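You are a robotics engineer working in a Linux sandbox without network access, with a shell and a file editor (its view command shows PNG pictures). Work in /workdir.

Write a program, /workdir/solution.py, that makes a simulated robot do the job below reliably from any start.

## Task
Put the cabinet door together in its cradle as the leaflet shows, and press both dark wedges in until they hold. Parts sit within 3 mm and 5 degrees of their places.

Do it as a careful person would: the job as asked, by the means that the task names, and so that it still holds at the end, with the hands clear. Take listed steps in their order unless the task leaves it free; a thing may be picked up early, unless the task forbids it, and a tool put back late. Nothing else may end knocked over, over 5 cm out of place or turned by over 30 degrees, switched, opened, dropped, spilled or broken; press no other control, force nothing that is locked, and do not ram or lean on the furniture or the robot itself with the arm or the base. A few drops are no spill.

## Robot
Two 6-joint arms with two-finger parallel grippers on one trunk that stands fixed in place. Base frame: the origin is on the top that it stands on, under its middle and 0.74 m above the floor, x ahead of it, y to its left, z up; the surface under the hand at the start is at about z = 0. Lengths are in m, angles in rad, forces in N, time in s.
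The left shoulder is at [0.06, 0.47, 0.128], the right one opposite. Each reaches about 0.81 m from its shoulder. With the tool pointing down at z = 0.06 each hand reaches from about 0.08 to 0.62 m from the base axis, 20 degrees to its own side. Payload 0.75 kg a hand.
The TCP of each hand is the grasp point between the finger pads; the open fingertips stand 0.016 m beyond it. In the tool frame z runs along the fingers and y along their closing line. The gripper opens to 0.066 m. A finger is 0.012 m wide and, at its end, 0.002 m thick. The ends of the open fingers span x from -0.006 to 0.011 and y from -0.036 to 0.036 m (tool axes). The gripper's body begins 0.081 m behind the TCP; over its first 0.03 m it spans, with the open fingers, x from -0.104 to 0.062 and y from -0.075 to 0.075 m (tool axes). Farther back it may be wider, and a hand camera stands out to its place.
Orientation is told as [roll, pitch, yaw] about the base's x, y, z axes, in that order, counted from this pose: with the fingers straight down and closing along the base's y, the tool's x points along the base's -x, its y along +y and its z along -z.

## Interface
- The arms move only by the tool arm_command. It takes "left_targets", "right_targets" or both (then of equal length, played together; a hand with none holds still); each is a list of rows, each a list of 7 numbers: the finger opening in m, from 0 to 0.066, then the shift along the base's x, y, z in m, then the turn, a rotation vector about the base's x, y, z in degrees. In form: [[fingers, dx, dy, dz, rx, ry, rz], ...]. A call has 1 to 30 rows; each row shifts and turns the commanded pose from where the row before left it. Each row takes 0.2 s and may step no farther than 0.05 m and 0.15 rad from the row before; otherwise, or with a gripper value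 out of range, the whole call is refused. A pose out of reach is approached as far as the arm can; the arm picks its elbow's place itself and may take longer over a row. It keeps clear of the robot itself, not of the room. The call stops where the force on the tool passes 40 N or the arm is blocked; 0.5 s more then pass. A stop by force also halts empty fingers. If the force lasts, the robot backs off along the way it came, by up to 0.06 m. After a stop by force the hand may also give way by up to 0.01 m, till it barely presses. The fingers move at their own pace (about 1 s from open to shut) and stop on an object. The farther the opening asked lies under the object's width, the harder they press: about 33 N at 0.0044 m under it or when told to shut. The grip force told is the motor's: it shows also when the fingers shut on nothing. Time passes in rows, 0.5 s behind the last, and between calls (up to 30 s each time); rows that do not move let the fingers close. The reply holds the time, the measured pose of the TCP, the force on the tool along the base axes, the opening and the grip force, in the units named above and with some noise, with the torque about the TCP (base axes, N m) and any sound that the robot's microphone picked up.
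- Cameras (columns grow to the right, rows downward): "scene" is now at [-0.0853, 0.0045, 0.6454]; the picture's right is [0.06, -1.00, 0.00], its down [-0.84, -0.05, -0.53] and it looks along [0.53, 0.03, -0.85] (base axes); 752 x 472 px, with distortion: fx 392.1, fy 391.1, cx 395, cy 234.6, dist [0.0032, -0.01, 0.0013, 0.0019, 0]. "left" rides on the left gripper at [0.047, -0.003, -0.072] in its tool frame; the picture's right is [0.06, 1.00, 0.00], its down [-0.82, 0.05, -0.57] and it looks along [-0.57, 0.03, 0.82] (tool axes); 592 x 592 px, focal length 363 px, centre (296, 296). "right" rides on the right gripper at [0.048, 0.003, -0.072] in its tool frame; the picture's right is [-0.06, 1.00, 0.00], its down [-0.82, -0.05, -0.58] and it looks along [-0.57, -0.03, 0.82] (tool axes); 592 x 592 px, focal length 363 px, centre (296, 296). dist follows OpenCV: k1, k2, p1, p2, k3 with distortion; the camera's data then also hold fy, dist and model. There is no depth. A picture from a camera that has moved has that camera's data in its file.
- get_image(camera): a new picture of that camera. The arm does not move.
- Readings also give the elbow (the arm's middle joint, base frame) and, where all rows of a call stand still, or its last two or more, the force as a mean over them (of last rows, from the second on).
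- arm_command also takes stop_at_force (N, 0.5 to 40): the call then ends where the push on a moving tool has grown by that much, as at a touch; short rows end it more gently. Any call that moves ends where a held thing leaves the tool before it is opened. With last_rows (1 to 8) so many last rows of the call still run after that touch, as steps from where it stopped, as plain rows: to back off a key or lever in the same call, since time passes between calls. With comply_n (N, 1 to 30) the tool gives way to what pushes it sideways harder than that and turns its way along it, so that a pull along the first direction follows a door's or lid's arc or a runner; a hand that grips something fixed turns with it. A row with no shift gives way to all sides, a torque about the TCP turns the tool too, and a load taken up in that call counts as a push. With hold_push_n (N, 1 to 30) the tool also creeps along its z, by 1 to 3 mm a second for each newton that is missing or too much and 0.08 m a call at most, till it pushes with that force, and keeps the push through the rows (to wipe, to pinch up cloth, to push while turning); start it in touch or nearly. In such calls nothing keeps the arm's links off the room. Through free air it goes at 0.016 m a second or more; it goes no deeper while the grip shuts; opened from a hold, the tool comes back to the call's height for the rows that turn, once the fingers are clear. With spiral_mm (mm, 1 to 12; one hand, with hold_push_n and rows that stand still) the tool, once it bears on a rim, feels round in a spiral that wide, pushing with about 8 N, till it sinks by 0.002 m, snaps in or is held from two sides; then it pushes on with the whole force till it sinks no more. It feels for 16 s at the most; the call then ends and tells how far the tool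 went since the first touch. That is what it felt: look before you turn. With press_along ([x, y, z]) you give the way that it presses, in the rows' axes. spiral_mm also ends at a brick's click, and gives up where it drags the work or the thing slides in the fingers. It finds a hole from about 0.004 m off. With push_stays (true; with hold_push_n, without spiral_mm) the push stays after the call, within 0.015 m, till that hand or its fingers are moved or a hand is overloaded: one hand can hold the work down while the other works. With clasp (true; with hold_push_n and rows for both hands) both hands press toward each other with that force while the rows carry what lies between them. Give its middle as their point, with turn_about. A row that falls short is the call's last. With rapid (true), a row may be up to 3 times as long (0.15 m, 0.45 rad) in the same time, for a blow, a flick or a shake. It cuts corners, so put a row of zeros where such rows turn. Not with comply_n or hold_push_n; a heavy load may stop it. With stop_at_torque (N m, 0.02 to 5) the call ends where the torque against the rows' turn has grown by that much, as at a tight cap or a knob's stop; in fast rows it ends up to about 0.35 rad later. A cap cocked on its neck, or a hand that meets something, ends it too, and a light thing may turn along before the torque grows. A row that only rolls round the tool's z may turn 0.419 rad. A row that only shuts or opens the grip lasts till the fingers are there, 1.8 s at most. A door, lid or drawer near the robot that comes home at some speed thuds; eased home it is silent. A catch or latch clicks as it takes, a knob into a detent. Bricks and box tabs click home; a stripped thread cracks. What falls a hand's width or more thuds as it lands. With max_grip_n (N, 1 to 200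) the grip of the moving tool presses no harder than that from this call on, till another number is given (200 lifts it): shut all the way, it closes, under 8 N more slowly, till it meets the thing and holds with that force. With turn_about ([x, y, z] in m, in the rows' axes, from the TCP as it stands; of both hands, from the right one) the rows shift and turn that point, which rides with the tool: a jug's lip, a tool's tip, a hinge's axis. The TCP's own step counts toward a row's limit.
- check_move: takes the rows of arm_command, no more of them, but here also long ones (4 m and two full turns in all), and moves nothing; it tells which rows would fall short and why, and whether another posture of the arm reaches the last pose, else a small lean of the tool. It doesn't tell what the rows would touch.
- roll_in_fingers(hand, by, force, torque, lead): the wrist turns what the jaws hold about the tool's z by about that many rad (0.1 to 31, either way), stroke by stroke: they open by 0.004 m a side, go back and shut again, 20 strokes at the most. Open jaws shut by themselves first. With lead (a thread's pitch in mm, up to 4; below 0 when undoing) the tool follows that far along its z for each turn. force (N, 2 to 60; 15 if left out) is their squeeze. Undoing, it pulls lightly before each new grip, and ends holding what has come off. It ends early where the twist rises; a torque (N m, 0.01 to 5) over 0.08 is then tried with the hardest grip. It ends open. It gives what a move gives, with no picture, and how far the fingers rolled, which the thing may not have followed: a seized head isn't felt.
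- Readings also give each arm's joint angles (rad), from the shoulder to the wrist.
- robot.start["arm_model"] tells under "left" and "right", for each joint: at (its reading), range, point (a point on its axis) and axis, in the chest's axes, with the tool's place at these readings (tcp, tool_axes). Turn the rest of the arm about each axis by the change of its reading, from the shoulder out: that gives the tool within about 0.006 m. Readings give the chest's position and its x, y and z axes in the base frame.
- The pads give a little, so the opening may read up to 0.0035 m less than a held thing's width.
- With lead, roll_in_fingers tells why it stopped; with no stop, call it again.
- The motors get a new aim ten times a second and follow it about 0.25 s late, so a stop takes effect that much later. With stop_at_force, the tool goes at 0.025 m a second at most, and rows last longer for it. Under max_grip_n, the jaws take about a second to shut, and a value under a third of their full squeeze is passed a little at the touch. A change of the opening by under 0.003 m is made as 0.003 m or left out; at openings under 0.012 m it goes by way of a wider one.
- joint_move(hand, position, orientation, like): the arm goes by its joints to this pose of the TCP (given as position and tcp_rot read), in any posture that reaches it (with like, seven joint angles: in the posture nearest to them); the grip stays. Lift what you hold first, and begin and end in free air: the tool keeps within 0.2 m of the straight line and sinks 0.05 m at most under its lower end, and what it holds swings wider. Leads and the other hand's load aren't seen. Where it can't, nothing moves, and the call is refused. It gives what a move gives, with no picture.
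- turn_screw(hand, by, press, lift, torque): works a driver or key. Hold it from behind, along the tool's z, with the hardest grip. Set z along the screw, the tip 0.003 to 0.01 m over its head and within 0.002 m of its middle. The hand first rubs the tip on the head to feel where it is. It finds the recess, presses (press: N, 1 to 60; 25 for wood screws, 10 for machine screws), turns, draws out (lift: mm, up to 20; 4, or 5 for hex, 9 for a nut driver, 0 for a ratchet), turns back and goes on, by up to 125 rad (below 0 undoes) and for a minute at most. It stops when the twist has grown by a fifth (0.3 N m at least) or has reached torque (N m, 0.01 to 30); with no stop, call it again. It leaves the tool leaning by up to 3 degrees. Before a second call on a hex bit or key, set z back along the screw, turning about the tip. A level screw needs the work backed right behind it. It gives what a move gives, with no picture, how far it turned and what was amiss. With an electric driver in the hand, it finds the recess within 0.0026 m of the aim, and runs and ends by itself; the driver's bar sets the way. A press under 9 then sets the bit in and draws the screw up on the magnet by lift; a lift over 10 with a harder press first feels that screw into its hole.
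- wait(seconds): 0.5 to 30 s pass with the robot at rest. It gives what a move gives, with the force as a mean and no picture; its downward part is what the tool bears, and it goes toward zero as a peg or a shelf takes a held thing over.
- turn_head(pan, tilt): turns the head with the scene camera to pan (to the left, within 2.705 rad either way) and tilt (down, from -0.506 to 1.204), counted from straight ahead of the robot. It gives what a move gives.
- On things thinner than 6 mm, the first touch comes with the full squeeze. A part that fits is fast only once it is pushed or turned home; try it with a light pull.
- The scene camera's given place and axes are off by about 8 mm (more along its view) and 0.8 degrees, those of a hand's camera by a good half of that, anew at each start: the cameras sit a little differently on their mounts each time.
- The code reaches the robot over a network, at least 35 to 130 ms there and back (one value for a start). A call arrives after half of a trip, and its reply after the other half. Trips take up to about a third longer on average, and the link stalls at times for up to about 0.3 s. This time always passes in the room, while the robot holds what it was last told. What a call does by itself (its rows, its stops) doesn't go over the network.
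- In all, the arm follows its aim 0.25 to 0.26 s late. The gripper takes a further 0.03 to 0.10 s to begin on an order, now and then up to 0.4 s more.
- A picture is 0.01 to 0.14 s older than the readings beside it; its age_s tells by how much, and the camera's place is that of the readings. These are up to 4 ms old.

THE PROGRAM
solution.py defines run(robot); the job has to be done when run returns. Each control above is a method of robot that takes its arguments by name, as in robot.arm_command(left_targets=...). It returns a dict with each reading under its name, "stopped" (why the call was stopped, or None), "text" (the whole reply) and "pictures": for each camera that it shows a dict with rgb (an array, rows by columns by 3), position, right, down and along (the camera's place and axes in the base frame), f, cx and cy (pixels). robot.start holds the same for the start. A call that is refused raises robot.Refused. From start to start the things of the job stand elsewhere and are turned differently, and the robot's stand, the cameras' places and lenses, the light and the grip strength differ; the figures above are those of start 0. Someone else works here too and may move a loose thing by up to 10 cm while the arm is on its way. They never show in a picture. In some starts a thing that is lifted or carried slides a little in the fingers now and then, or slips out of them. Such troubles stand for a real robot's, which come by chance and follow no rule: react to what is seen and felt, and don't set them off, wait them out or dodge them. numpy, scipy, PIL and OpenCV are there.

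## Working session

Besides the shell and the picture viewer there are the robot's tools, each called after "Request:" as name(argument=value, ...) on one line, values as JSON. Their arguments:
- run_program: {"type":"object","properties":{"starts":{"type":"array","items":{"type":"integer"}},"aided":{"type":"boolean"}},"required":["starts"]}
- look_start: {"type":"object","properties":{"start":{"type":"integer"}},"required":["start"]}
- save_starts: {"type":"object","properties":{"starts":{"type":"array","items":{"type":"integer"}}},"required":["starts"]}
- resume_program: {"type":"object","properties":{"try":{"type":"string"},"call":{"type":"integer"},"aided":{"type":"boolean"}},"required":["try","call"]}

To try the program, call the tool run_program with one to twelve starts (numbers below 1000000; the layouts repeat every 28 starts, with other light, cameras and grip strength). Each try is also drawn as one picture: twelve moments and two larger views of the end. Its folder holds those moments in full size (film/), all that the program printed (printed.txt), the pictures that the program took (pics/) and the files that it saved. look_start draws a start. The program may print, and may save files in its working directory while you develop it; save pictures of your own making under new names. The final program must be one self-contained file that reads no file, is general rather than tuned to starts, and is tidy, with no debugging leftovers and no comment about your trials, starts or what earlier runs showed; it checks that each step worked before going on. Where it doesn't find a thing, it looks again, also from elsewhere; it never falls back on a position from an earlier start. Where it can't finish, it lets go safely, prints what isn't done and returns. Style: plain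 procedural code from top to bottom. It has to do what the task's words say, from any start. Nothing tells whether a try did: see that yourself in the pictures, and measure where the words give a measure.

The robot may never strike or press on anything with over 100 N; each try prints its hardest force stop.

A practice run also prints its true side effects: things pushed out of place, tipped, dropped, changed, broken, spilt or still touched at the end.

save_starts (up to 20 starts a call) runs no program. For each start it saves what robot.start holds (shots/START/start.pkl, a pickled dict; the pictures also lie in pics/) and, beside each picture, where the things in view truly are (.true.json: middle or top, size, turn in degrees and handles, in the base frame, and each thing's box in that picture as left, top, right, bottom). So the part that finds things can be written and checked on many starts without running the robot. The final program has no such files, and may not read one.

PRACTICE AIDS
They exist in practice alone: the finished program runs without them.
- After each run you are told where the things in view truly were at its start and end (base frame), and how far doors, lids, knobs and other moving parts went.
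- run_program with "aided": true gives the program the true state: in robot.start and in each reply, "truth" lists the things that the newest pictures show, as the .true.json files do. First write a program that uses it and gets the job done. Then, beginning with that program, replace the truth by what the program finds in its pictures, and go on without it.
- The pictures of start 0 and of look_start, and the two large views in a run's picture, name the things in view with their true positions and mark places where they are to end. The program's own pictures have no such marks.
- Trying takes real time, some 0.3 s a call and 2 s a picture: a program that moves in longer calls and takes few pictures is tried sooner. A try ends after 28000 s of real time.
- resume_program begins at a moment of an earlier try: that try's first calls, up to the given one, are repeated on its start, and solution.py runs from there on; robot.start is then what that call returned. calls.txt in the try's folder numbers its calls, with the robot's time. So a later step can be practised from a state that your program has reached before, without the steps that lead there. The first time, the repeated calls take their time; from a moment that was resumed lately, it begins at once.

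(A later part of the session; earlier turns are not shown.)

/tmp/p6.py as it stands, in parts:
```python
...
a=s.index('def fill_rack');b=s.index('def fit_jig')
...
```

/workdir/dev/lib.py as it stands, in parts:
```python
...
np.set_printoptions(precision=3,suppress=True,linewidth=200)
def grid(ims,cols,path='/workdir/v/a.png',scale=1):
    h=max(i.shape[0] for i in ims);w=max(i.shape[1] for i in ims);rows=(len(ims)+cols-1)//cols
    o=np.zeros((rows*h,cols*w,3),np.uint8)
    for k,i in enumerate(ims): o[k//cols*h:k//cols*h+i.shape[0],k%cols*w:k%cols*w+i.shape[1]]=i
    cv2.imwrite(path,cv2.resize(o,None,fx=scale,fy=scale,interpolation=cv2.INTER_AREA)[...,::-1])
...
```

```bash
cd /workdir; cat src/h_carry.py
```

```text
# ---------------------------------------------------------------- choosing holds

HOVER = 0.012           # above the height at which a part begins to enter
HAND_OVER = 1.2         # its cost against that of awkward holds
HOPELESS = 6.0          # the cost of a hold that is hardly worth trying

# Per kind: its leading points; the heights above its seat at which they pass a rim, at which it is checked
# and at which it is let go; how far it is lifted at first; how far from its middle and how hard it is pushed home.
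FITS = {"rail": {"tips": [(0, 0, -RAIL_END)], "rims": (0.044, 0.035),
                 "check": 0.0, "release": 0.0, "lift": 0.065, "push": (0, 15)},
        "panel": {"tips": [(0, -0.06, -0.068), (0, 0.06, -0.068)], "rims": (0.173, 0.129, 0.009),
                  "check": 0.02, "release": 0.02, "lift": 0.065, "push": (0.015, 15)},
        "upper stile": {"tips": [(0, -PITCH, -0.0225), (0, PITCH, -0.0225)], "rims": (0.044, 0.035, 0.008),
                        "check": 0.0, "release": 0.0, "lift": 0.065, "push": (0.1, 20)},
        "wedge": {"tips": [(0, 0, -WEDGE_END)], "rims": (0.0305,),
                  "check": 0.018, "release": 0.01, "lift": 0.042, "push": (0, 30)}}
FITS["end rail"] = FITS["middle rail"] = FITS["rail"]


def lift_for(thing):
    return np.array([0, 0, FITS[thing["kind"]]["lift"]])


def seats_for(job, kind):
    """The poses in the door that are still free for this kind of part."""
    ends = [shift(y=-PITCH, z=RAIL_HEIGHT), turn(z=np.pi) @ shift(y=-PITCH, z=RAIL_HEIGHT)]
    wedge = shift(y=0.1685, z=DOOR_TOP - 0.0065)
    seats = {"rail": ends + [shift(z=RAIL_HEIGHT)], "end rail": ends, "middle rail": [shift(z=RAIL_HEIGHT)],
             "panel": [shift(y=side * PITCH / 2, z=PANEL_HEIGHT) for side in (1, -1)],
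             "upper stile": [shift(z=UPPER_HEIGHT)], "wedge": [wedge, turn(z=np.pi) @ wedge]}[kind]
    taken = [thing["seat"][:3, 3] for thing in job["things"].values() if thing["state"] == "placed"]
    return [seat for seat in (job["jig"] @ seat for seat in seats)
            if all(length(seat[:3, 3] - place) > 0.01 for place in taken)]


def cheapest(plans):
    return min(plans, key=lambda plan: plan["cost"], default=None)


def shunned(arm, tools):
    """A cost for tool poses that are like those in which this arm has failed."""
    unlike = [((tools - failed)[:, :3] ** 2).sum(1) @ [2, 2, 2, 1500] for failed in arm["failed"]]
    return 0.8 * np.exp(-np.reshape(unlike, (len(unlike), len(tools)))).sum(0)


def holds(arm, tools, openings, way, bodies):
    """Those of the tool poses that the arm can come in to, with these openings, and can carry from along way.

    Gives their numbers, their postures (backed off, at the part, half way, at the end of the way) and costs.
    """
    chains = np.stack([tools @ shift(z=-BACK_OFF), tools, shift(*way / 2) @ tools, shift(*way) @ tools], 1)
    index, joints, cost = reachable(arm, chains)
    room, openings = np.full(len(index), ROOM), np.broadcast_to(openings, len(tools))[index]
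    for stage in (1, 0, 2, 3):
        for opening in np.unique(openings):
            alive = (room > 0.001) & (openings == opening)
            if alive.any():
                room[alive] = np.minimum(room[alive], room_for(arm, joints[alive, stage], bodies, opening))
    kept = room > 0.001
    return index[kept], joints[kept], (cost + shunned(arm, tools[index]) + 90 * np.maximum(0.008 - room, 0))[kept]


def seat_holds(job, arm, name, seat, tools, widths):
    """Like holds, for putting the part into this seat; the tool poses are given in the seat's frame."""
    fit = FITS[job["things"][name]["kind"]]
    return holds(arm, seat @ shift(z=fit["release"]) @ tools, widths + SLACK,
                 seat[:3, 2] * (fit["rims"][0] + HOVER - fit["release"]), bodies_of(job, name))


def good_grasps(job, arm, name):
    """The grasps with which this arm could put the part into a free seat, with their widths and costs."""
    kind = job["things"][name]["kind"]
    tools, widths, costs = GRASPS[kind]
    good = []
    for seat in seats_for(job, kind):
        index, _, cost = seat_holds(job, arm, name, seat, tools, widths)
        good += [(flip @ tools[index], widths[index], costs[index] + cost) for flip in SYMMETRIES[kind]]
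    return [np.concatenate(part) for part in zip(*good)]


def some_of(costs, count, rng):
    """Numbers of the cheapest and of some others."""
    order = np.argsort(costs)
    return np.r_[order[:count // 3], rng.permutation(order[count // 3:])[:count - count // 3]].astype(int)


def partners(grasps, tool, width, count, rng):
    """Those of the grasps with which a second hand can take the part from this hold."""
    index = np.nonzero(grasps[0][:, :3, 2] @ tool[:3, 2] < 0.4)[0]
    index = index[some_of(grasps[2][index], count, rng)]
    tools, widths, costs = (part[index] for part in grasps)
    apart = np.zeros(len(index))
    for each in np.unique(widths):
        apart[widths == each] = hands_apart(tools[widths == each], each, tool, width)
    kept = apart > 0.002
    return tools[kept], widths[kept], (costs + 60 * np.maximum(0.012 - apart, 0))[kept]


def plan_pick(job, name, onward=True, hands=HANDS):
    """The cheapest way to pick the part up, counting the hand-overs on its way into the door, or None."""
    thing, rng = job["things"][name], job["rng"]
    good = {hand: good_grasps(job, arm, name) if onward else GRASPS[thing["kind"]] for hand, arm in job["arms"].items()}
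    bodies, plans = bodies_of(job, name), []
    for hand in hands:
        arm = job["arms"][hand]
        for direct, (tools, widths, costs) in ((True, good[hand]), (False, GRASPS[thing["kind"]])):
            index, joints, cost = holds(arm, thing["pose"] @ tools, widths + SLACK, lift_for(thing), bodies)
            cost = cost + costs[index] + rng.uniform(0, 0.05, len(index))
            for k in some_of(cost, 3 if direct else 60, rng):
                total = cost[k] + (0 if direct else HAND_OVER)
                if total > min((plan["cost"] for plan in plans), default=np.inf):
                    continue
                if not direct:
                    after = partners(good[OTHER[hand]], tools[index[k]], widths[index[k]], 200, rng)[2]
                    total += after.min(initial=3 * HAND_OVER)
                plans.append({"cost": total, "arm": arm, "grasp": tools[index[k]], "width": widths[index[k]],
                              "joints": joints[k]})
    return cheapest(plans)


def plan_tweeze(job, name):
    """How to take a wedge out of a tight place with the very fingertips, at any slant that there is room for."""
    thing, rng, count = job["things"][name], job["rng"], 5000
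    bodies, plans = bodies_of(job, name), []
    for (axis, width), slack in itertools.product(enumerate((WEDGE_THICKNESS, 0.009, 2 * WEDGE_END)), (0.008, 0.013)):
        lines = np.outer(rng.choice([-1, 1], count), np.eye(3)[axis])
        ways = (rng.normal(size=(count, 3)) * 0.6 - thing["pose"][2, :3]) * (lines == 0)
        ways /= np.linalg.norm(ways, axis=1)[:, None]
        depth, along = rng.uniform(-0.0005, 0.004, count), rng.uniform(-0.016, 0.019, count) * (axis < 2)
        square = pose(np.stack([np.cross(lines, ways), lines, ways], 2),
                      depth[:, None] * ways + np.outer(along, (0, 0, 1)))
        slant = rng.normal(size=(count, 3)) * [1, 0, 1] * 0.002 / width
        grasps = square @ pose(Rotation.from_rotvec(slant).as_matrix()) @ shift(*-FINGERTIP)
        tools, balls = thing["pose"] @ grasps, hand_balls(width + slack)
        placed = placed_balls(tools[:, :3, :3], tools[:, :3, 3], balls)
        room = np.minimum(gaps_to(bodies, placed, balls[:, 3]) + 0.001,
                          gaps_to([(SHAPES["wedge"], thing["pose"])], placed, balls[:, 3]))
        costs = (-600 * np.minimum(room, 0.004) - 300 * depth + 20 * np.abs(along)
                 + 1.5 * np.linalg.norm(slant, axis=1) + 2 * tools[:, 2, 2])
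        kept = np.nonzero((room > 0.0015) & ((placed[..., 2] - balls[:, 3]).min(1) > 0.001))[0]
        for arm in job["arms"].values():
            index, joints, cost = holds(arm, tools[kept], width + slack, lift_for(thing), bodies)
            plans += [{"cost": costs[k] + extra, "arm": arm, "width": width, "opening": width + slack,
                       "grasp": shift(*-0.0015 * thing["pose"][2, :3]) @ grasps[k], "joints": chain,
                       "hold": square[k] @ shift(*-FINGERTIP)}
                      for k, chain, extra in zip(kept[index], joints, cost)]
    return cheapest(plans)


def midair(job, arm, count):
    """Poses for the held part out in the open, with the arm's postures there and backed off, and their costs."""
    frames = pose(Rotation.from_quat(job["rng"].normal(size=(count, 4))).as_matrix(),
                  job["rng"].uniform((0.12, -0.15, 0.26), (0.4, 0.15, 0.44), (count, 3)))
    tools = frames @ inverse(arm["grip"])
    index, joints, cost = reachable(arm, np.stack([tools, tools @ shift(z=-BACK_OFF)], 1))
    return frames[index], joints, cost + 0.15 * np.abs(joints[:, 0] - arm["joints"]) @ LEVERS


def plan_hand_over(job, giver, grasps):
    """Where the other hand can take the held part with one of these grasps, or None."""
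    taker, rng = job["arms"][OTHER[giver["hand"]]], job["rng"]
    tools, widths, costs = partners(grasps, inverse(giver["grip"]), giver["width"], 600, rng)
    if not len(tools):
        return None
    costs = costs + shunned(taker, tools)
    frames, joints, cost = midair(job, giver, 12000)
    grasp = np.argsort(costs)[(rng.random(len(frames)) ** 2 * len(tools)).astype(int)]
    takes = frames @ tools[grasp]
    index, other_joints, other_cost = reachable(taker, np.stack([takes @ shift(z=-BACK_OFF), takes], 1))
    bodies, load = bodies_of(job, giver["held"]), load_of(job, giver)
    for k in np.argsort(cost[index] + other_cost + costs[grasp[index]])[:150]:
        giving, taking = joints[index[k]], other_joints[k]
        if (room_for(giver, giving, bodies + arm_bodies(taker, taking[1])[3:], OPEN, load).min() > ROOM
                and room_for(taker, taking, bodies + arm_bodies(giver, giving[0])[3:], OPEN).min() > ROOM):
            return {"giving": giving[0], "joints": taking, "grasp": tools[grasp[index[k]]],
                    "width": widths[grasp[index[k]]], "arm": taker}
    return None


# ---------------------------------------------------------------- taking parts

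def widest(arm, joints, width, bodies):
    """An opening that leaves room both round a part of this width and to the bodies."""
    openings = np.minimum(width + np.array([0.024, 0.018, 0.014, 0.01]), OPEN)
    rooms = [min(room_for(arm, joints, bodies, opening).min(), (opening - width) / 2) for opening in openings]
    return openings[int(np.argmax(np.round(rooms, 3)))]


def back_off(job, arm):
    steer(job, arm, tool_of(arm) @ shift(z=-BACK_OFF))


def close_on(job, name, plan):
    """Goes in from the backed-off pose and shuts the fingers on the part; backs off again if that fails."""
    arm, opening = plan["arm"], plan["arm"]["opening"]
    goal = job["things"][name]["pose"] @ plan["grasp"]
    settle(job, arm, goal @ shift(z=-0.03), tries=1)
    for back in (0.02, 0.01, 0):
        steer(job, arm, goal @ shift(z=-back))
        if length(difference(goal @ shift(z=-back), tool_of(arm))[:3]) > 0.006:
            break
    else:
        if settle(job, arm, goal, tries=3) < 0.004:
            set_fingers(job, arm, 0)
            call(job, "wait", seconds=0.5)
            if max(plan["width"] - 0.0045, 0.003) < arm["width"] < max(plan["width"] + 0.0015, WEDGE_HEAD):
                return
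            set_fingers(job, arm, opening)
    back_off(job, arm)
    raise RuntimeError(f"the fingers did not get hold of the {job['things'][name]['kind']}")


def feel_taper(arm):
    """Sets right how a wedge lies in the hand by the fingers' opening, which is wide only across its head."""
    at_head, across = apply(inverse(arm["grip"]), PINCH)[2] > 0, abs(arm["grip"][1, 1]) > 0.7
    wide = WEDGE_THICKNESS < arm["width"] < WEDGE_HEAD
    if wide and not at_head:
        arm["grip"] = arm["grip"] @ turn(x=np.pi)
    if wide != across and (wide or at_head):
        arm["grip"] = arm["grip"] @ turn(z=np.pi / 2)


def let_go(job, arm):
    """Gives up the hold on a part that the hand can get no farther with."""
    name, arm["held"] = arm["held"], None
    job["things"][name].update(state="lost", tumbled=True)
    set_fingers(job, arm, arm["width"] + 0.016)
    back_off(job, arm)
    lose(job, name)


def check_unmoved(thing, before, grasp, leeway=1):
    change = difference(thing["pose"] @ grasp, before @ grasp) / leeway
    if length(change[:3]) > 0.01 or length(change[3:]) > 0.15:
        raise RuntimeError(f"the {thing['kind']} has shifted")


def pick(job, name, plan):
    arm, thing = plan["arm"], job["things"][name]
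    thing["misses"] += 1
    arm["failed"].append(thing["pose"] @ plan["grasp"])
    set_fingers(job, arm, plan.get("opening") or widest(arm, plan["joints"][:2], plan["width"], bodies_of(job, name)))
    travel(job, arm, plan["joints"][0])
    before = thing["pose"]
    if refit(job, name, singly(job, "scene", arm["hand"]), spread_of(0.002, 0.015)) < 1:
        lose(job, name)
    check_unmoved(thing, before, plan["grasp"])
    close_on(job, name, plan)
    arm.update(held=name, grip=inverse(plan.get("hold", plan["grasp"])))
    arm["failed"].pop()
    thing.update(state="held", misses=0, tries=0)
    if thing["kind"] == "wedge":
        feel_taper(arm)
    try:
        steer(job, arm, shift(*lift_for(thing)) @ tool_of(arm))
    except RuntimeError:
        if arm["held"]:
            let_go(job, arm)
        raise
    measure_held(job, arm, *singly(job, "scene", arm["hand"]))


def hand_over(job, giver, plan):
    taker, name = plan["arm"], giver["held"]
    park(job, taker)
    travel(job, giver, plan["giving"])
    set_fingers(job, taker, plan["width"] + 0.016)
    planned = job["things"][name]["pose"]
    measure_held(job, giver, *singly(job, giver["hand"], "scene"))
    check_unmoved(job["things"][name], planned, plan["grasp"])
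    travel(job, taker, plan["joints"][0])
    measure_held(job, giver, *singly(job, taker["hand"]))
    taker["failed"].append(plan["grasp"])
    close_on(job, name, plan)
    taker["failed"].pop()
    giver["held"] = None
    taker.update(held=name, grip=inverse(plan["grasp"]))
    if job["things"][name]["kind"] == "wedge":
        feel_taper(taker)
    set_fingers(job, giver, giver["width"] + 0.012)
    back_off(job, giver)
    measure_held(job, taker, *singly(job, "scene", taker["hand"]))
    park(job, giver)


def door_to_come(job, kind):
    """The parts that will stand in the cradle by the time that this kind of part is wanted."""
    kinds = ("rail", "panel") if kind == "upper stile" else ("rail",)
    return [(SHAPES[each], seat) for each in kinds for seat in seats_for(job, each)]


def room_round(job, name, frames, margin):
    """For each of these poses of a part, its distance from the other things and the door to come, less the margin."""
< truncated lines 294-300 >
...):
    """What it would cost to take the part on to the door from this pose."""
    moved = {**job, "things": {**job["things"], name: {**job["things"][name], "pose": frame}}}
    plan = plan_pick(moved, name) or plan_scoop(moved, name)
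    return min(plan["cost"], HOPELESS) if plan else HOPELESS


def set_down(job, arm):
    """Lays the held part on a free spot of the table, where it can be taken again beside the growing door.

    Where the hold allows no pose in which the part would rest, it is let go as low as can be.
    """
    name, rng, count = arm["held"], job["rng"], 12000
    thing = job["things"][name]
    shape = SHAPES[thing["kind"]]
    rests = np.array([pose()] if thing["kind"] == "upper stile" else
                     [turn(*way * np.pi / 2) for way in np.vstack([np.eye(3)[:2], -np.eye(3)[:2]])])
    frames = rests[rng.integers(len(rests), size=count)]
    tilted = rng.random(count) < 0.4
    tilts = Rotation.from_rotvec(rng.normal(size=(count, 3)) * 0.4 * tilted[:, None]).as_matrix()
    frames[:, :3, :3] = about(2, rng.uniform(-np.pi, np.pi, count)) @ tilts @ frames[:, :3, :3]
    frames[:, :2, 3] = rng.uniform((0.05, -0.3), (0.55, 0.4), (count, 2))
    drop = rng.choice([0, 0, 0, 0, 0.004, 0.008, 0.014, 0.025], count)
    frames[:, 2, 3] = drop - (frames[:, 2, :3] @ np.vstack(shape["solids"]).T).min(1)
    room = room_round(job, name, frames, 0.012)
    frames, tilted, drop, room = (part[room > 0] for part in (frames, tilted, drop, room))
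    index, joints, cost = holds(arm, frames @ inverse(arm["grip"]), arm["width"] + 2 * SLACK,
                                lift_for(thing), bodies_of(job, name) + door_to_come(job, thing["kind"]))
    if not len(index):
        raise RuntimeError(f"there is no free spot for the {thing['kind']}")
    cost = (cost - 30 * room[index] + 0.5 * np.abs(joints[:, 1] - arm["joints"]) @ LEVERS
            + tilted[index] * (8 + 50 * frames[index, 2, 3]) + 700 * drop[index])
    best = min(some_of(cost, 12 if thing["kind"] == "wedge" else 6, rng),
               key=lambda k: 0.5 * cost[k] + prospect(job, name, frames[index[k]]))
    frame, joints, falls = frames[index[best]], joints[best], tilted[index[best]] or drop[index[best]] > 0
    park(job, job["arms"][OTHER[arm["hand"]]])
    travel(job, arm, joints[-1])
    settle(job, arm, shift(z=0.008) @ frame @ inverse(arm["grip"]), tries=1)
    steer(job, arm, shift(z=-0.003) @ frame @ inverse(arm["grip"]))
    arm["held"] = None
    thing.update(state="loose", pose=frame, moves=thing["moves"] + 1, tumbled=thing["tumbled"] or falls)
    set_fingers(job, arm, widest(arm, joints[:2], arm["width"], bodies_of(job, name)))
    back_off(job, arm)
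    if falls or refit(job, name, singly(job, arm["hand"], "scene"), spread_of(0.002, 0.015)) < 1:
        lose(job, name)


# ---------------------------------------------------------------- telling which way round a part is

def read_taper(job, name):
    """Looks closely at a fallen wedge, at one face after another, to tell its head from its tip."""
    thing = job["things"][name]
    guesses = thing["pose"] @ np.array([turn(x=flip) @ turn(z=roll) for flip in (0, np.pi) for roll in (0, np.pi / 2)])
    place, merits, views = thing["pose"][:3, 3], np.zeros(4), []
    for attempt in range(5):
        def facing(view, joints):
            return 2 * abs(unit(view["pose"][:3, 3] - place) @ thing["pose"][:3, attempt % 2])

        for hand in sorted(HANDS, key=lambda hand: length(SHOULDER[hand] - place)):
            park(job, job["arms"][OTHER[hand]])
            seen = look_at(job, job["arms"][hand], skin_of(thing), (0.13, 0.2 + 0.04 * attempt), facing, [name])
            if seen:
                break
        views += seen
        for k, frame in enumerate(guesses if seen else ()):
            for doubt in (spread_of(0.003, 0.06), spread_of(0.001, 0.03)):
                found = fit_body(seen, SHAPES["wedge"], bodies_of(job, name), frame, doubt, job["rng"])
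                frame = found["pose"]
            merits[k] += found["support"] + found["worth"]
        if len(views) > 1 and np.diff(np.sort(merits))[-1] > 0.15:
            break
    thing.update(pose=guesses[merits.argmax()], tumbled=False)
    if refit(job, name, [views], spread_of(0.002, 0.05)) < 1:
        lose(job, name)


def edge_points(kind, side):
    """Rows of points across one edge of a rail or stile: its two rims, and between them where a groove would be."""
    runs = np.linspace(-0.052, 0.052, 21)
    if kind == "upper stile":
        runs = np.sign(runs + 0.001) * (0.025 + 2 * np.abs(runs))
    points = np.array([[(x, side * 0.0225, run) for x in (-0.007, -0.0025, 0, 0.0025, 0.007)] for run in runs])
    return points[..., [0, 2, 1]] if kind == "upper stile" else points


def show_edge(job, arm, points):
    """Turns this edge of the held part to the scene camera, and gives the picture."""
    frames, joints, cost = midair(job, arm, 12000)
    sights = np.einsum("nij,ni->nj", frames[:, :3, :3], job["scene"][0][:3, 3] - frames[:, :3, 3])
    far = np.linalg.norm(sights, axis=1)
    sights /= far[:, None]
    facing = sights @ unit(points.mean((0, 1)))
    cost = cost + 4 * far + 3 * np.abs(np.abs(sights[:, 0]) - 0.45) + 9 * np.maximum(0.6 - facing, 0)
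    best = np.argsort(cost)[:250]
    best = best[room_for(arm, joints[best, 0], obstacles_for(job, arm), arm["width"], load_of(job, arm)) > ROOM]
    if not len(best):
        raise RuntimeError("the part can't be turned to the camera")
    for k in best:
        view = {**job["scene lens"], "pose": job["scene"][0], "robot": arm_bodies(arm, joints[k, 0])}
        shown = showing(view, apply(frames[k], points).reshape(-1, 3), []).reshape(-1, 5).all(1)
        cost[k] += 10 * max(0.55 - shown.mean(), 0)
    travel(job, arm, joints[best[cost[best].argmin()], 0])
    views = pictures(job, "scene")
    measure_held(job, arm, views)
    return views[0]


def groove_contrast(job, name, view, points):
    """How much the middle of this edge differs in brightness from its rims."""
    points = apply(job["things"][name]["pose"], points.reshape(-1, 3))
    shown = showing(view, points, bodies_of(job, name)).reshape(-1, 5).all(1)
    light = np.log(colours_at(view, project(view, points)[0]).mean(1) + 4).reshape(-1, 5)[shown]
    if len(light) < 5:
        return None
    light = np.median(light - light[:, [0, 4]].mean(1, keepdims=True), 0)
    return np.abs(light[1:4]).max() - abs(light[0])


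def read_grooves(job, arm):
    """Finds out which edges of the held part have a groove: that tells the rails apart, and a stile's underside."""
    name = arm["held"]
    thing, grooved = job["things"][name], {}
    for side in (1, -1):
        points = edge_points(thing["kind"], side)
        for _ in range(4):
            contrast = groove_contrast(job, name, show_edge(job, arm, points), points)
            if contrast is not None and not 0.12 < contrast < 0.3:
                grooved[side] = contrast >= 0.3
                break
    stile, both = thing["kind"] == "upper stile", all(grooved.values())
    kind = "upper stile" if stile else "middle rail" if both else "end rail"
    if len(grooved) < 2 or not any(grooved.values()) or (stile and both) or not seats_for(job, kind):
        raise RuntimeError(f"the {thing['kind']}'s grooves can't be made out")
    if not grooved[-1 if stile else 1]:
        arm["grip"] = arm["grip"] @ (turn(y=np.pi) if stile else turn(z=np.pi))
    thing.update(kind=kind, pose=tool_of(arm) @ arm["grip"], tumbled=False)


# ---------------------------------------------------------------- working with the fingertips

def pointing(leans):
    """Tool poses with the fingertips at the origin, pointing down but for these leans about the tool's x and y."""
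    return np.array([turn(x=np.pi) @ turn(z=roll) @ turn(*lean) @ shift(*-FINGERTIP)
                     for roll in np.radians(np.arange(0, 360, 15)) for lean in leans])


STEEP = pointing([(0, lean) for lean in (0, 0.2, -0.2, 0.4, -0.4)])
SLANTED = pointing(list(itertools.product((0, 0.4, -0.4), (0, 0.3, -0.3, 0.6, -0.6, 0.9, -0.9))))


def touches(job, name, spot, way, stances):
    """The ways to set the shut fingertips on this spot of a part, and to move them along way."""
    tools, plans = spot @ stances, []
    for hand, arm in job["arms"].items():
        index, joints, cost = holds(arm, tools, 0.004, way, bodies_of(job, name))
        cost = cost + 4 * (1 + tools[index, :3, 2] @ spot[:3, 2]) + length(SHOULDER[hand] - spot[:3, 3])
        plans += [{"cost": cost[k], "arm": arm, "tool": stances[index[k]], "joints": joints[k], "way": way}
                  for k in range(len(index))]
    return plans


def feel_down(job, arm, touch, deepest):
    """Lowers the fingertips in short steps, from just above this tool pose, until they bear on something."""
    settle(job, arm, shift(z=0.005) @ touch, [FINGERTIP], (1, 1, 0.3))
    for _ in range(12):
        before = apply(tool_of(arm), FINGERTIP)[2]
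        sunk = apply(touch, FINGERTIP)[2] - before
        steer(job, arm, shift(z=-sunk - 0.005) @ touch)
        if before - apply(tool_of(arm), FINGERTIP)[2] < 0.001 or sunk > deepest:
            return


def plan_drag(job, name, share):
    """How to draw a lying part toward more room, by a spot this share of the way to its end; or None."""
    thing = job["things"][name]
    place, shape = thing["pose"][:3, 3], SHAPES[thing["kind"]]
    above = apply(thing["pose"], share * shape["high"] * (shape["high"] == shape["high"].max())) + [0, 0, 1]
    hull = solid_of([np.vstack(shape["solids"])], WOOD)
    spot = shift(*above - [0, 0, cast([(hull, thing["pose"])], above, np.array([[0, 0, -1.0]]))[0][0]])
    ways = np.array([(far * np.cos(angle), far * np.sin(angle), 0)
                     for angle in np.arange(16) * np.pi / 8 for far in (0.04, 0.09, 0.15)])
    room = np.array([room_round(job, name, np.array([shift(*way * stage) @ thing["pose"] for way in ways]),
                                0.02 * (stage == 1)) for stage in np.linspace(0, 1, 7)])
    costs = (-60 * room[-1] + 4 * np.linalg.norm((place + ways - job["jig"][:3, 3]) * [1, 0.6, 0], axis=1)
             + job["rng"].uniform(0, 0.3 * thing["moves"], len(ways)))
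    free = (room[1:-1].min(0) > np.minimum(room[0], 0.005) - 0.002) & (room[-1] > -0.02) & on_table(place + ways, 0.08)
    plans = []
    for k in np.argsort(costs):
        plan = free[k] and len(plans) < 14 and cheapest(touches(job, name, spot, ways[k], SLANTED))
        if plan:
            cost = plan["cost"] + 0.5 * costs[k] + prospect(job, name, shift(*ways[k]) @ thing["pose"])
            plans.append({**plan, "cost": cost, "tool": spot @ plan["tool"]})
    return cheapest(plans)


def drag(job, name):
    """Draws a lying part along the table with the fingertips."""
    thing = job["things"][name]
    thing["moves"] += 1
    shares = job["rng"].permutation([0, -0.65, 0.65]) if thing["moves"] > 2 else (0, -0.65, 0.65)
    plan = next(filter(None, (plan_drag(job, name, share) for share in shares)), None)
    if not plan:
        thing.update(state="lost", tumbled=True)
        raise RuntimeError(f"the {thing['kind']} lies where the fingers can't take it")
    arm, touch = plan["arm"], plan["tool"]
    set_fingers(job, arm, 0)
    travel(job, arm, plan["joints"][0])
    try:
        feel_down(job, arm, touch, 0.006)
        steer(job, arm, shift(*plan["way"]) @ shift(z=-0.003) @ tool_of(arm))
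    finally:
        thing["pose"] = shift(*plan["way"]) @ thing["pose"]
        steer(job, arm, shift(z=BACK_OFF) @ tool_of(arm))
    park(job, arm)
    thing.update(state="lost", misses=0)


def plan_scoop(job, name):
    """How to get one finger under the rim of a fallen panel, which is too wide for the jaws; or None."""
    if job["things"][name]["kind"] != "panel":
        return None
    frame = job["things"][name]["pose"]
    up = np.array([np.copysign(1, frame[2, 0]), 0, 0])
    options = []
    for inward, half in (((0, 0, 1), 0.068), ((0, 0, -1), 0.068), ((0, 1, 0), 0.0605), ((0, -1, 0), 0.0605)):
        for roll, pitch, depth, opening in itertools.product(
                (1, -1), np.radians((0, 10, 20, 29, 33)), (0.008, 0.014, 0.025, 0.045), (0.035, OPEN)):
            rim = pose(np.array([np.cross(roll * up, inward), roll * up, inward]).T, -half * np.array(inward))
            grasp = rim @ shift(*[0, 0, depth] - FINGERTIP)
            under = rim @ turn(x=roll * pitch) @ shift(*[0, roll * (opening / 2 - 0.0006), depth] - FINGERTIP)
            outside = shift(*np.multiply(inward, -depth - 0.015)) @ under
            raised = under @ shift(y=roll * max(2 * half * np.sin(pitch) - opening / 2, 0))
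            chain = frame @ np.array([shift(*0.035 * up) @ outside, outside, under, raised])
            options.append({"tools": np.array([*chain, shift(z=0.065) @ chain[-1]]), "opening": opening, "grasp": grasp,
                            "cost": pitch - 40 * depth + 0.5 * abs(inward[1])})
    plans = []
    for arm in job["arms"].values():
        for index, joints, cost in zip(*reachable(arm, np.array([option["tools"] for option in options]))):
            option = options[index]
            room = room_for(arm, joints, bodies_of(job, name), option["opening"], floor=-0.003).min()
            if room > 0.002:
                cost += option["cost"] + shunned(arm, option["tools"][2:3])[0]
                plans.append({**option, "arm": arm, "joints": joints, "cost": cost})
    return cheapest(plans)


def scoop(job, name, plan):
    """Slides the lower finger under the panel's rim, tips the panel up with it and shuts the jaws."""
    arm, thing = plan["arm"], job["things"][name]
    thing["misses"] += 1
    arm["failed"].append(plan["tools"][2])
    set_fingers(job, arm, plan["opening"])
    travel(job, arm, plan["joints"][0])
    before = thing["pose"]
    if refit(job, name, singly(job, "scene", arm["hand"]), spread_of(0.002, 0.015)) < 1:
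        lose(job, name)
    check_unmoved(thing, before, plan["grasp"])
    above, outside, under, raised, lifted = thing["pose"] @ inverse(before) @ plan["tools"]
    if min(apply(outside, FINGERTIP + [0, side * plan["opening"] / 2, 0])[2] for side in (1, -1)) < 0.007:
        feel_down(job, arm, outside, 0.008)
        under, raised = shift(z=tool_of(arm)[2, 3] - outside[2, 3] - 0.001) @ np.array([under, raised])
    else:
        settle(job, arm, outside)
    steer(job, arm, under)
    steer(job, arm, under @ shift(z=0.002))
    steer(job, arm, raised)
    set_fingers(job, arm, 0)
    call(job, "wait", seconds=0.5)
    if arm["width"] < 0.004:
        set_fingers(job, arm, plan["opening"])
        back_off(job, arm)
        lose(job, name)
    arm["failed"].pop()
    arm.update(held=name, grip=inverse(plan["grasp"]))
    thing.update(state="held", misses=0, tries=0)
    steer(job, arm, lifted)
    measure_held(job, arm, *singly(job, arm["hand"], "scene"))
```

```bash
cd /workdir; cat dev/lib.py | head -60; cat > /tmp/g.py <<'E'
import sys,cv2,numpy as np
run=sys.argv[1]; names=sys.argv[2:]
ims=[]
for n in names:
    im=cv2.imread(f'/workdir/runs/{run}/pics/{n}.png')
    if im.shape[1]!=592:
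        im=cv2.resize(im[0:360,200:600],(592,533)); im=np.vstack([im,np.zeros((59,592,3),np.uint8)])
    cv2.putText(im,n,(5,20),0,0.7,(0,0,255),2); ims.append(im)
while len(ims)%3: ims.append(np.zeros_like(ims[0]))
cv2.imwrite('/workdir/v/a.png',np.vstack([np.hstack(ims[i:i+3]) for i in range(0,len(ims),3)]))
E
python3 /tmp/g.py 033_start177 734_right 739_right 746_left 759_right 761_left 777_left 778_right 791_left 805_left
```

```text
import sys,pickle,glob,json,time,os
SRC=sorted(glob.glob('/workdir/src/[a-z]_*.py'))
for f in SRC: exec(compile(open(f).read(),f,'exec'),globals())
np.set_printoptions(precision=3,suppress=True,linewidth=200)
def grid(ims,cols,path='/workdir/v/a.png',scale=1):
    h=max(i.shape[0] for i in ims);w=max(i.shape[1] for i in ims);rows=(len(ims)+cols-1)//cols
    o=np.zeros((rows*h,cols*w,3),np.uint8)
    for k,i in enumerate(ims): o[k//cols*h:k//cols*h+i.shape[0],k%cols*w:k%cols*w+i.shape[1]]=i
    cv2.imwrite(path,cv2.resize(o,None,fx=scale,fy=scale,interpolation=cv2.INTER_AREA)[...,::-1])
def truth_of(st): return json.load(open(f'/workdir/shots/{st}/pics/000_scene.true.json'))['things']
def cradle_of(truth):
    low=[t for t in truth if t['name']=='lower stile']
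    c=low[0]['centre'] if low else np.round(np.mean([t['centre'] for t in truth if 'panel' in t['name']],0)-[.051,-.33,0],3)
    return shift(c[0],c[1])
def true_bodies(truth):
    C=cradle_of(truth);b={k:(SHAPES[k],C@shift(*v)) for k,v in JIG.items()}
    for i,t in enumerate(truth):
        k={'upper stile':'upper stile','end rail':'rail','middle rail':'rail','raised panel':'panel','dark wedge':'wedge','door leaflet':'leaflet'}.get(t['name'])
        R=rotation([0,0,np.radians(t['yaw']+90)])@rotation([0,np.radians(t['tilt'] if t['tilt']>5 else 0),0]);c=list(t['centre'])
        if k=='leaflet': c[2]=0
        if k: b[k+str(i)]=(SHAPES[k],pose(R,c))
    return b
def outline(im,C,f,c,bodies,col=(0,255,0)):
    for sh,T in bodies:
        for s in sh['solids']:
            X=apply(inverse(C)@T,s)
            if (X[:,2]<.005).any(): continue
            cv2.polylines(im,[cv2.convexHull(np.clip((X[:,:2]/X[:,2:]*f+c),-3000,3000).astype(np.int32))],True,col,1)
    return im
def dots(view,bodies,numbers,scale=1):
    im=cv2.resize(np.clip(view['image'],0,255).astype(np.uint8),None,fx=scale,fy=scale,interpolation=cv2.INTER_CUBIC);s=edge_samples(view,bodies,numbers,2)
    if len(s['points']):
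        o,w=edges_near(view,s,4)
        for uv,g in zip(s['pixels'],((np.abs(o)<1)&(w>.2)).any(1)): cv2.circle(im,tuple(int(round(x)) for x in (uv+.5)*scale-.5),0 if scale<2 else 1,(0,255,0) if g else (255,0,255),-1)
    return im
```

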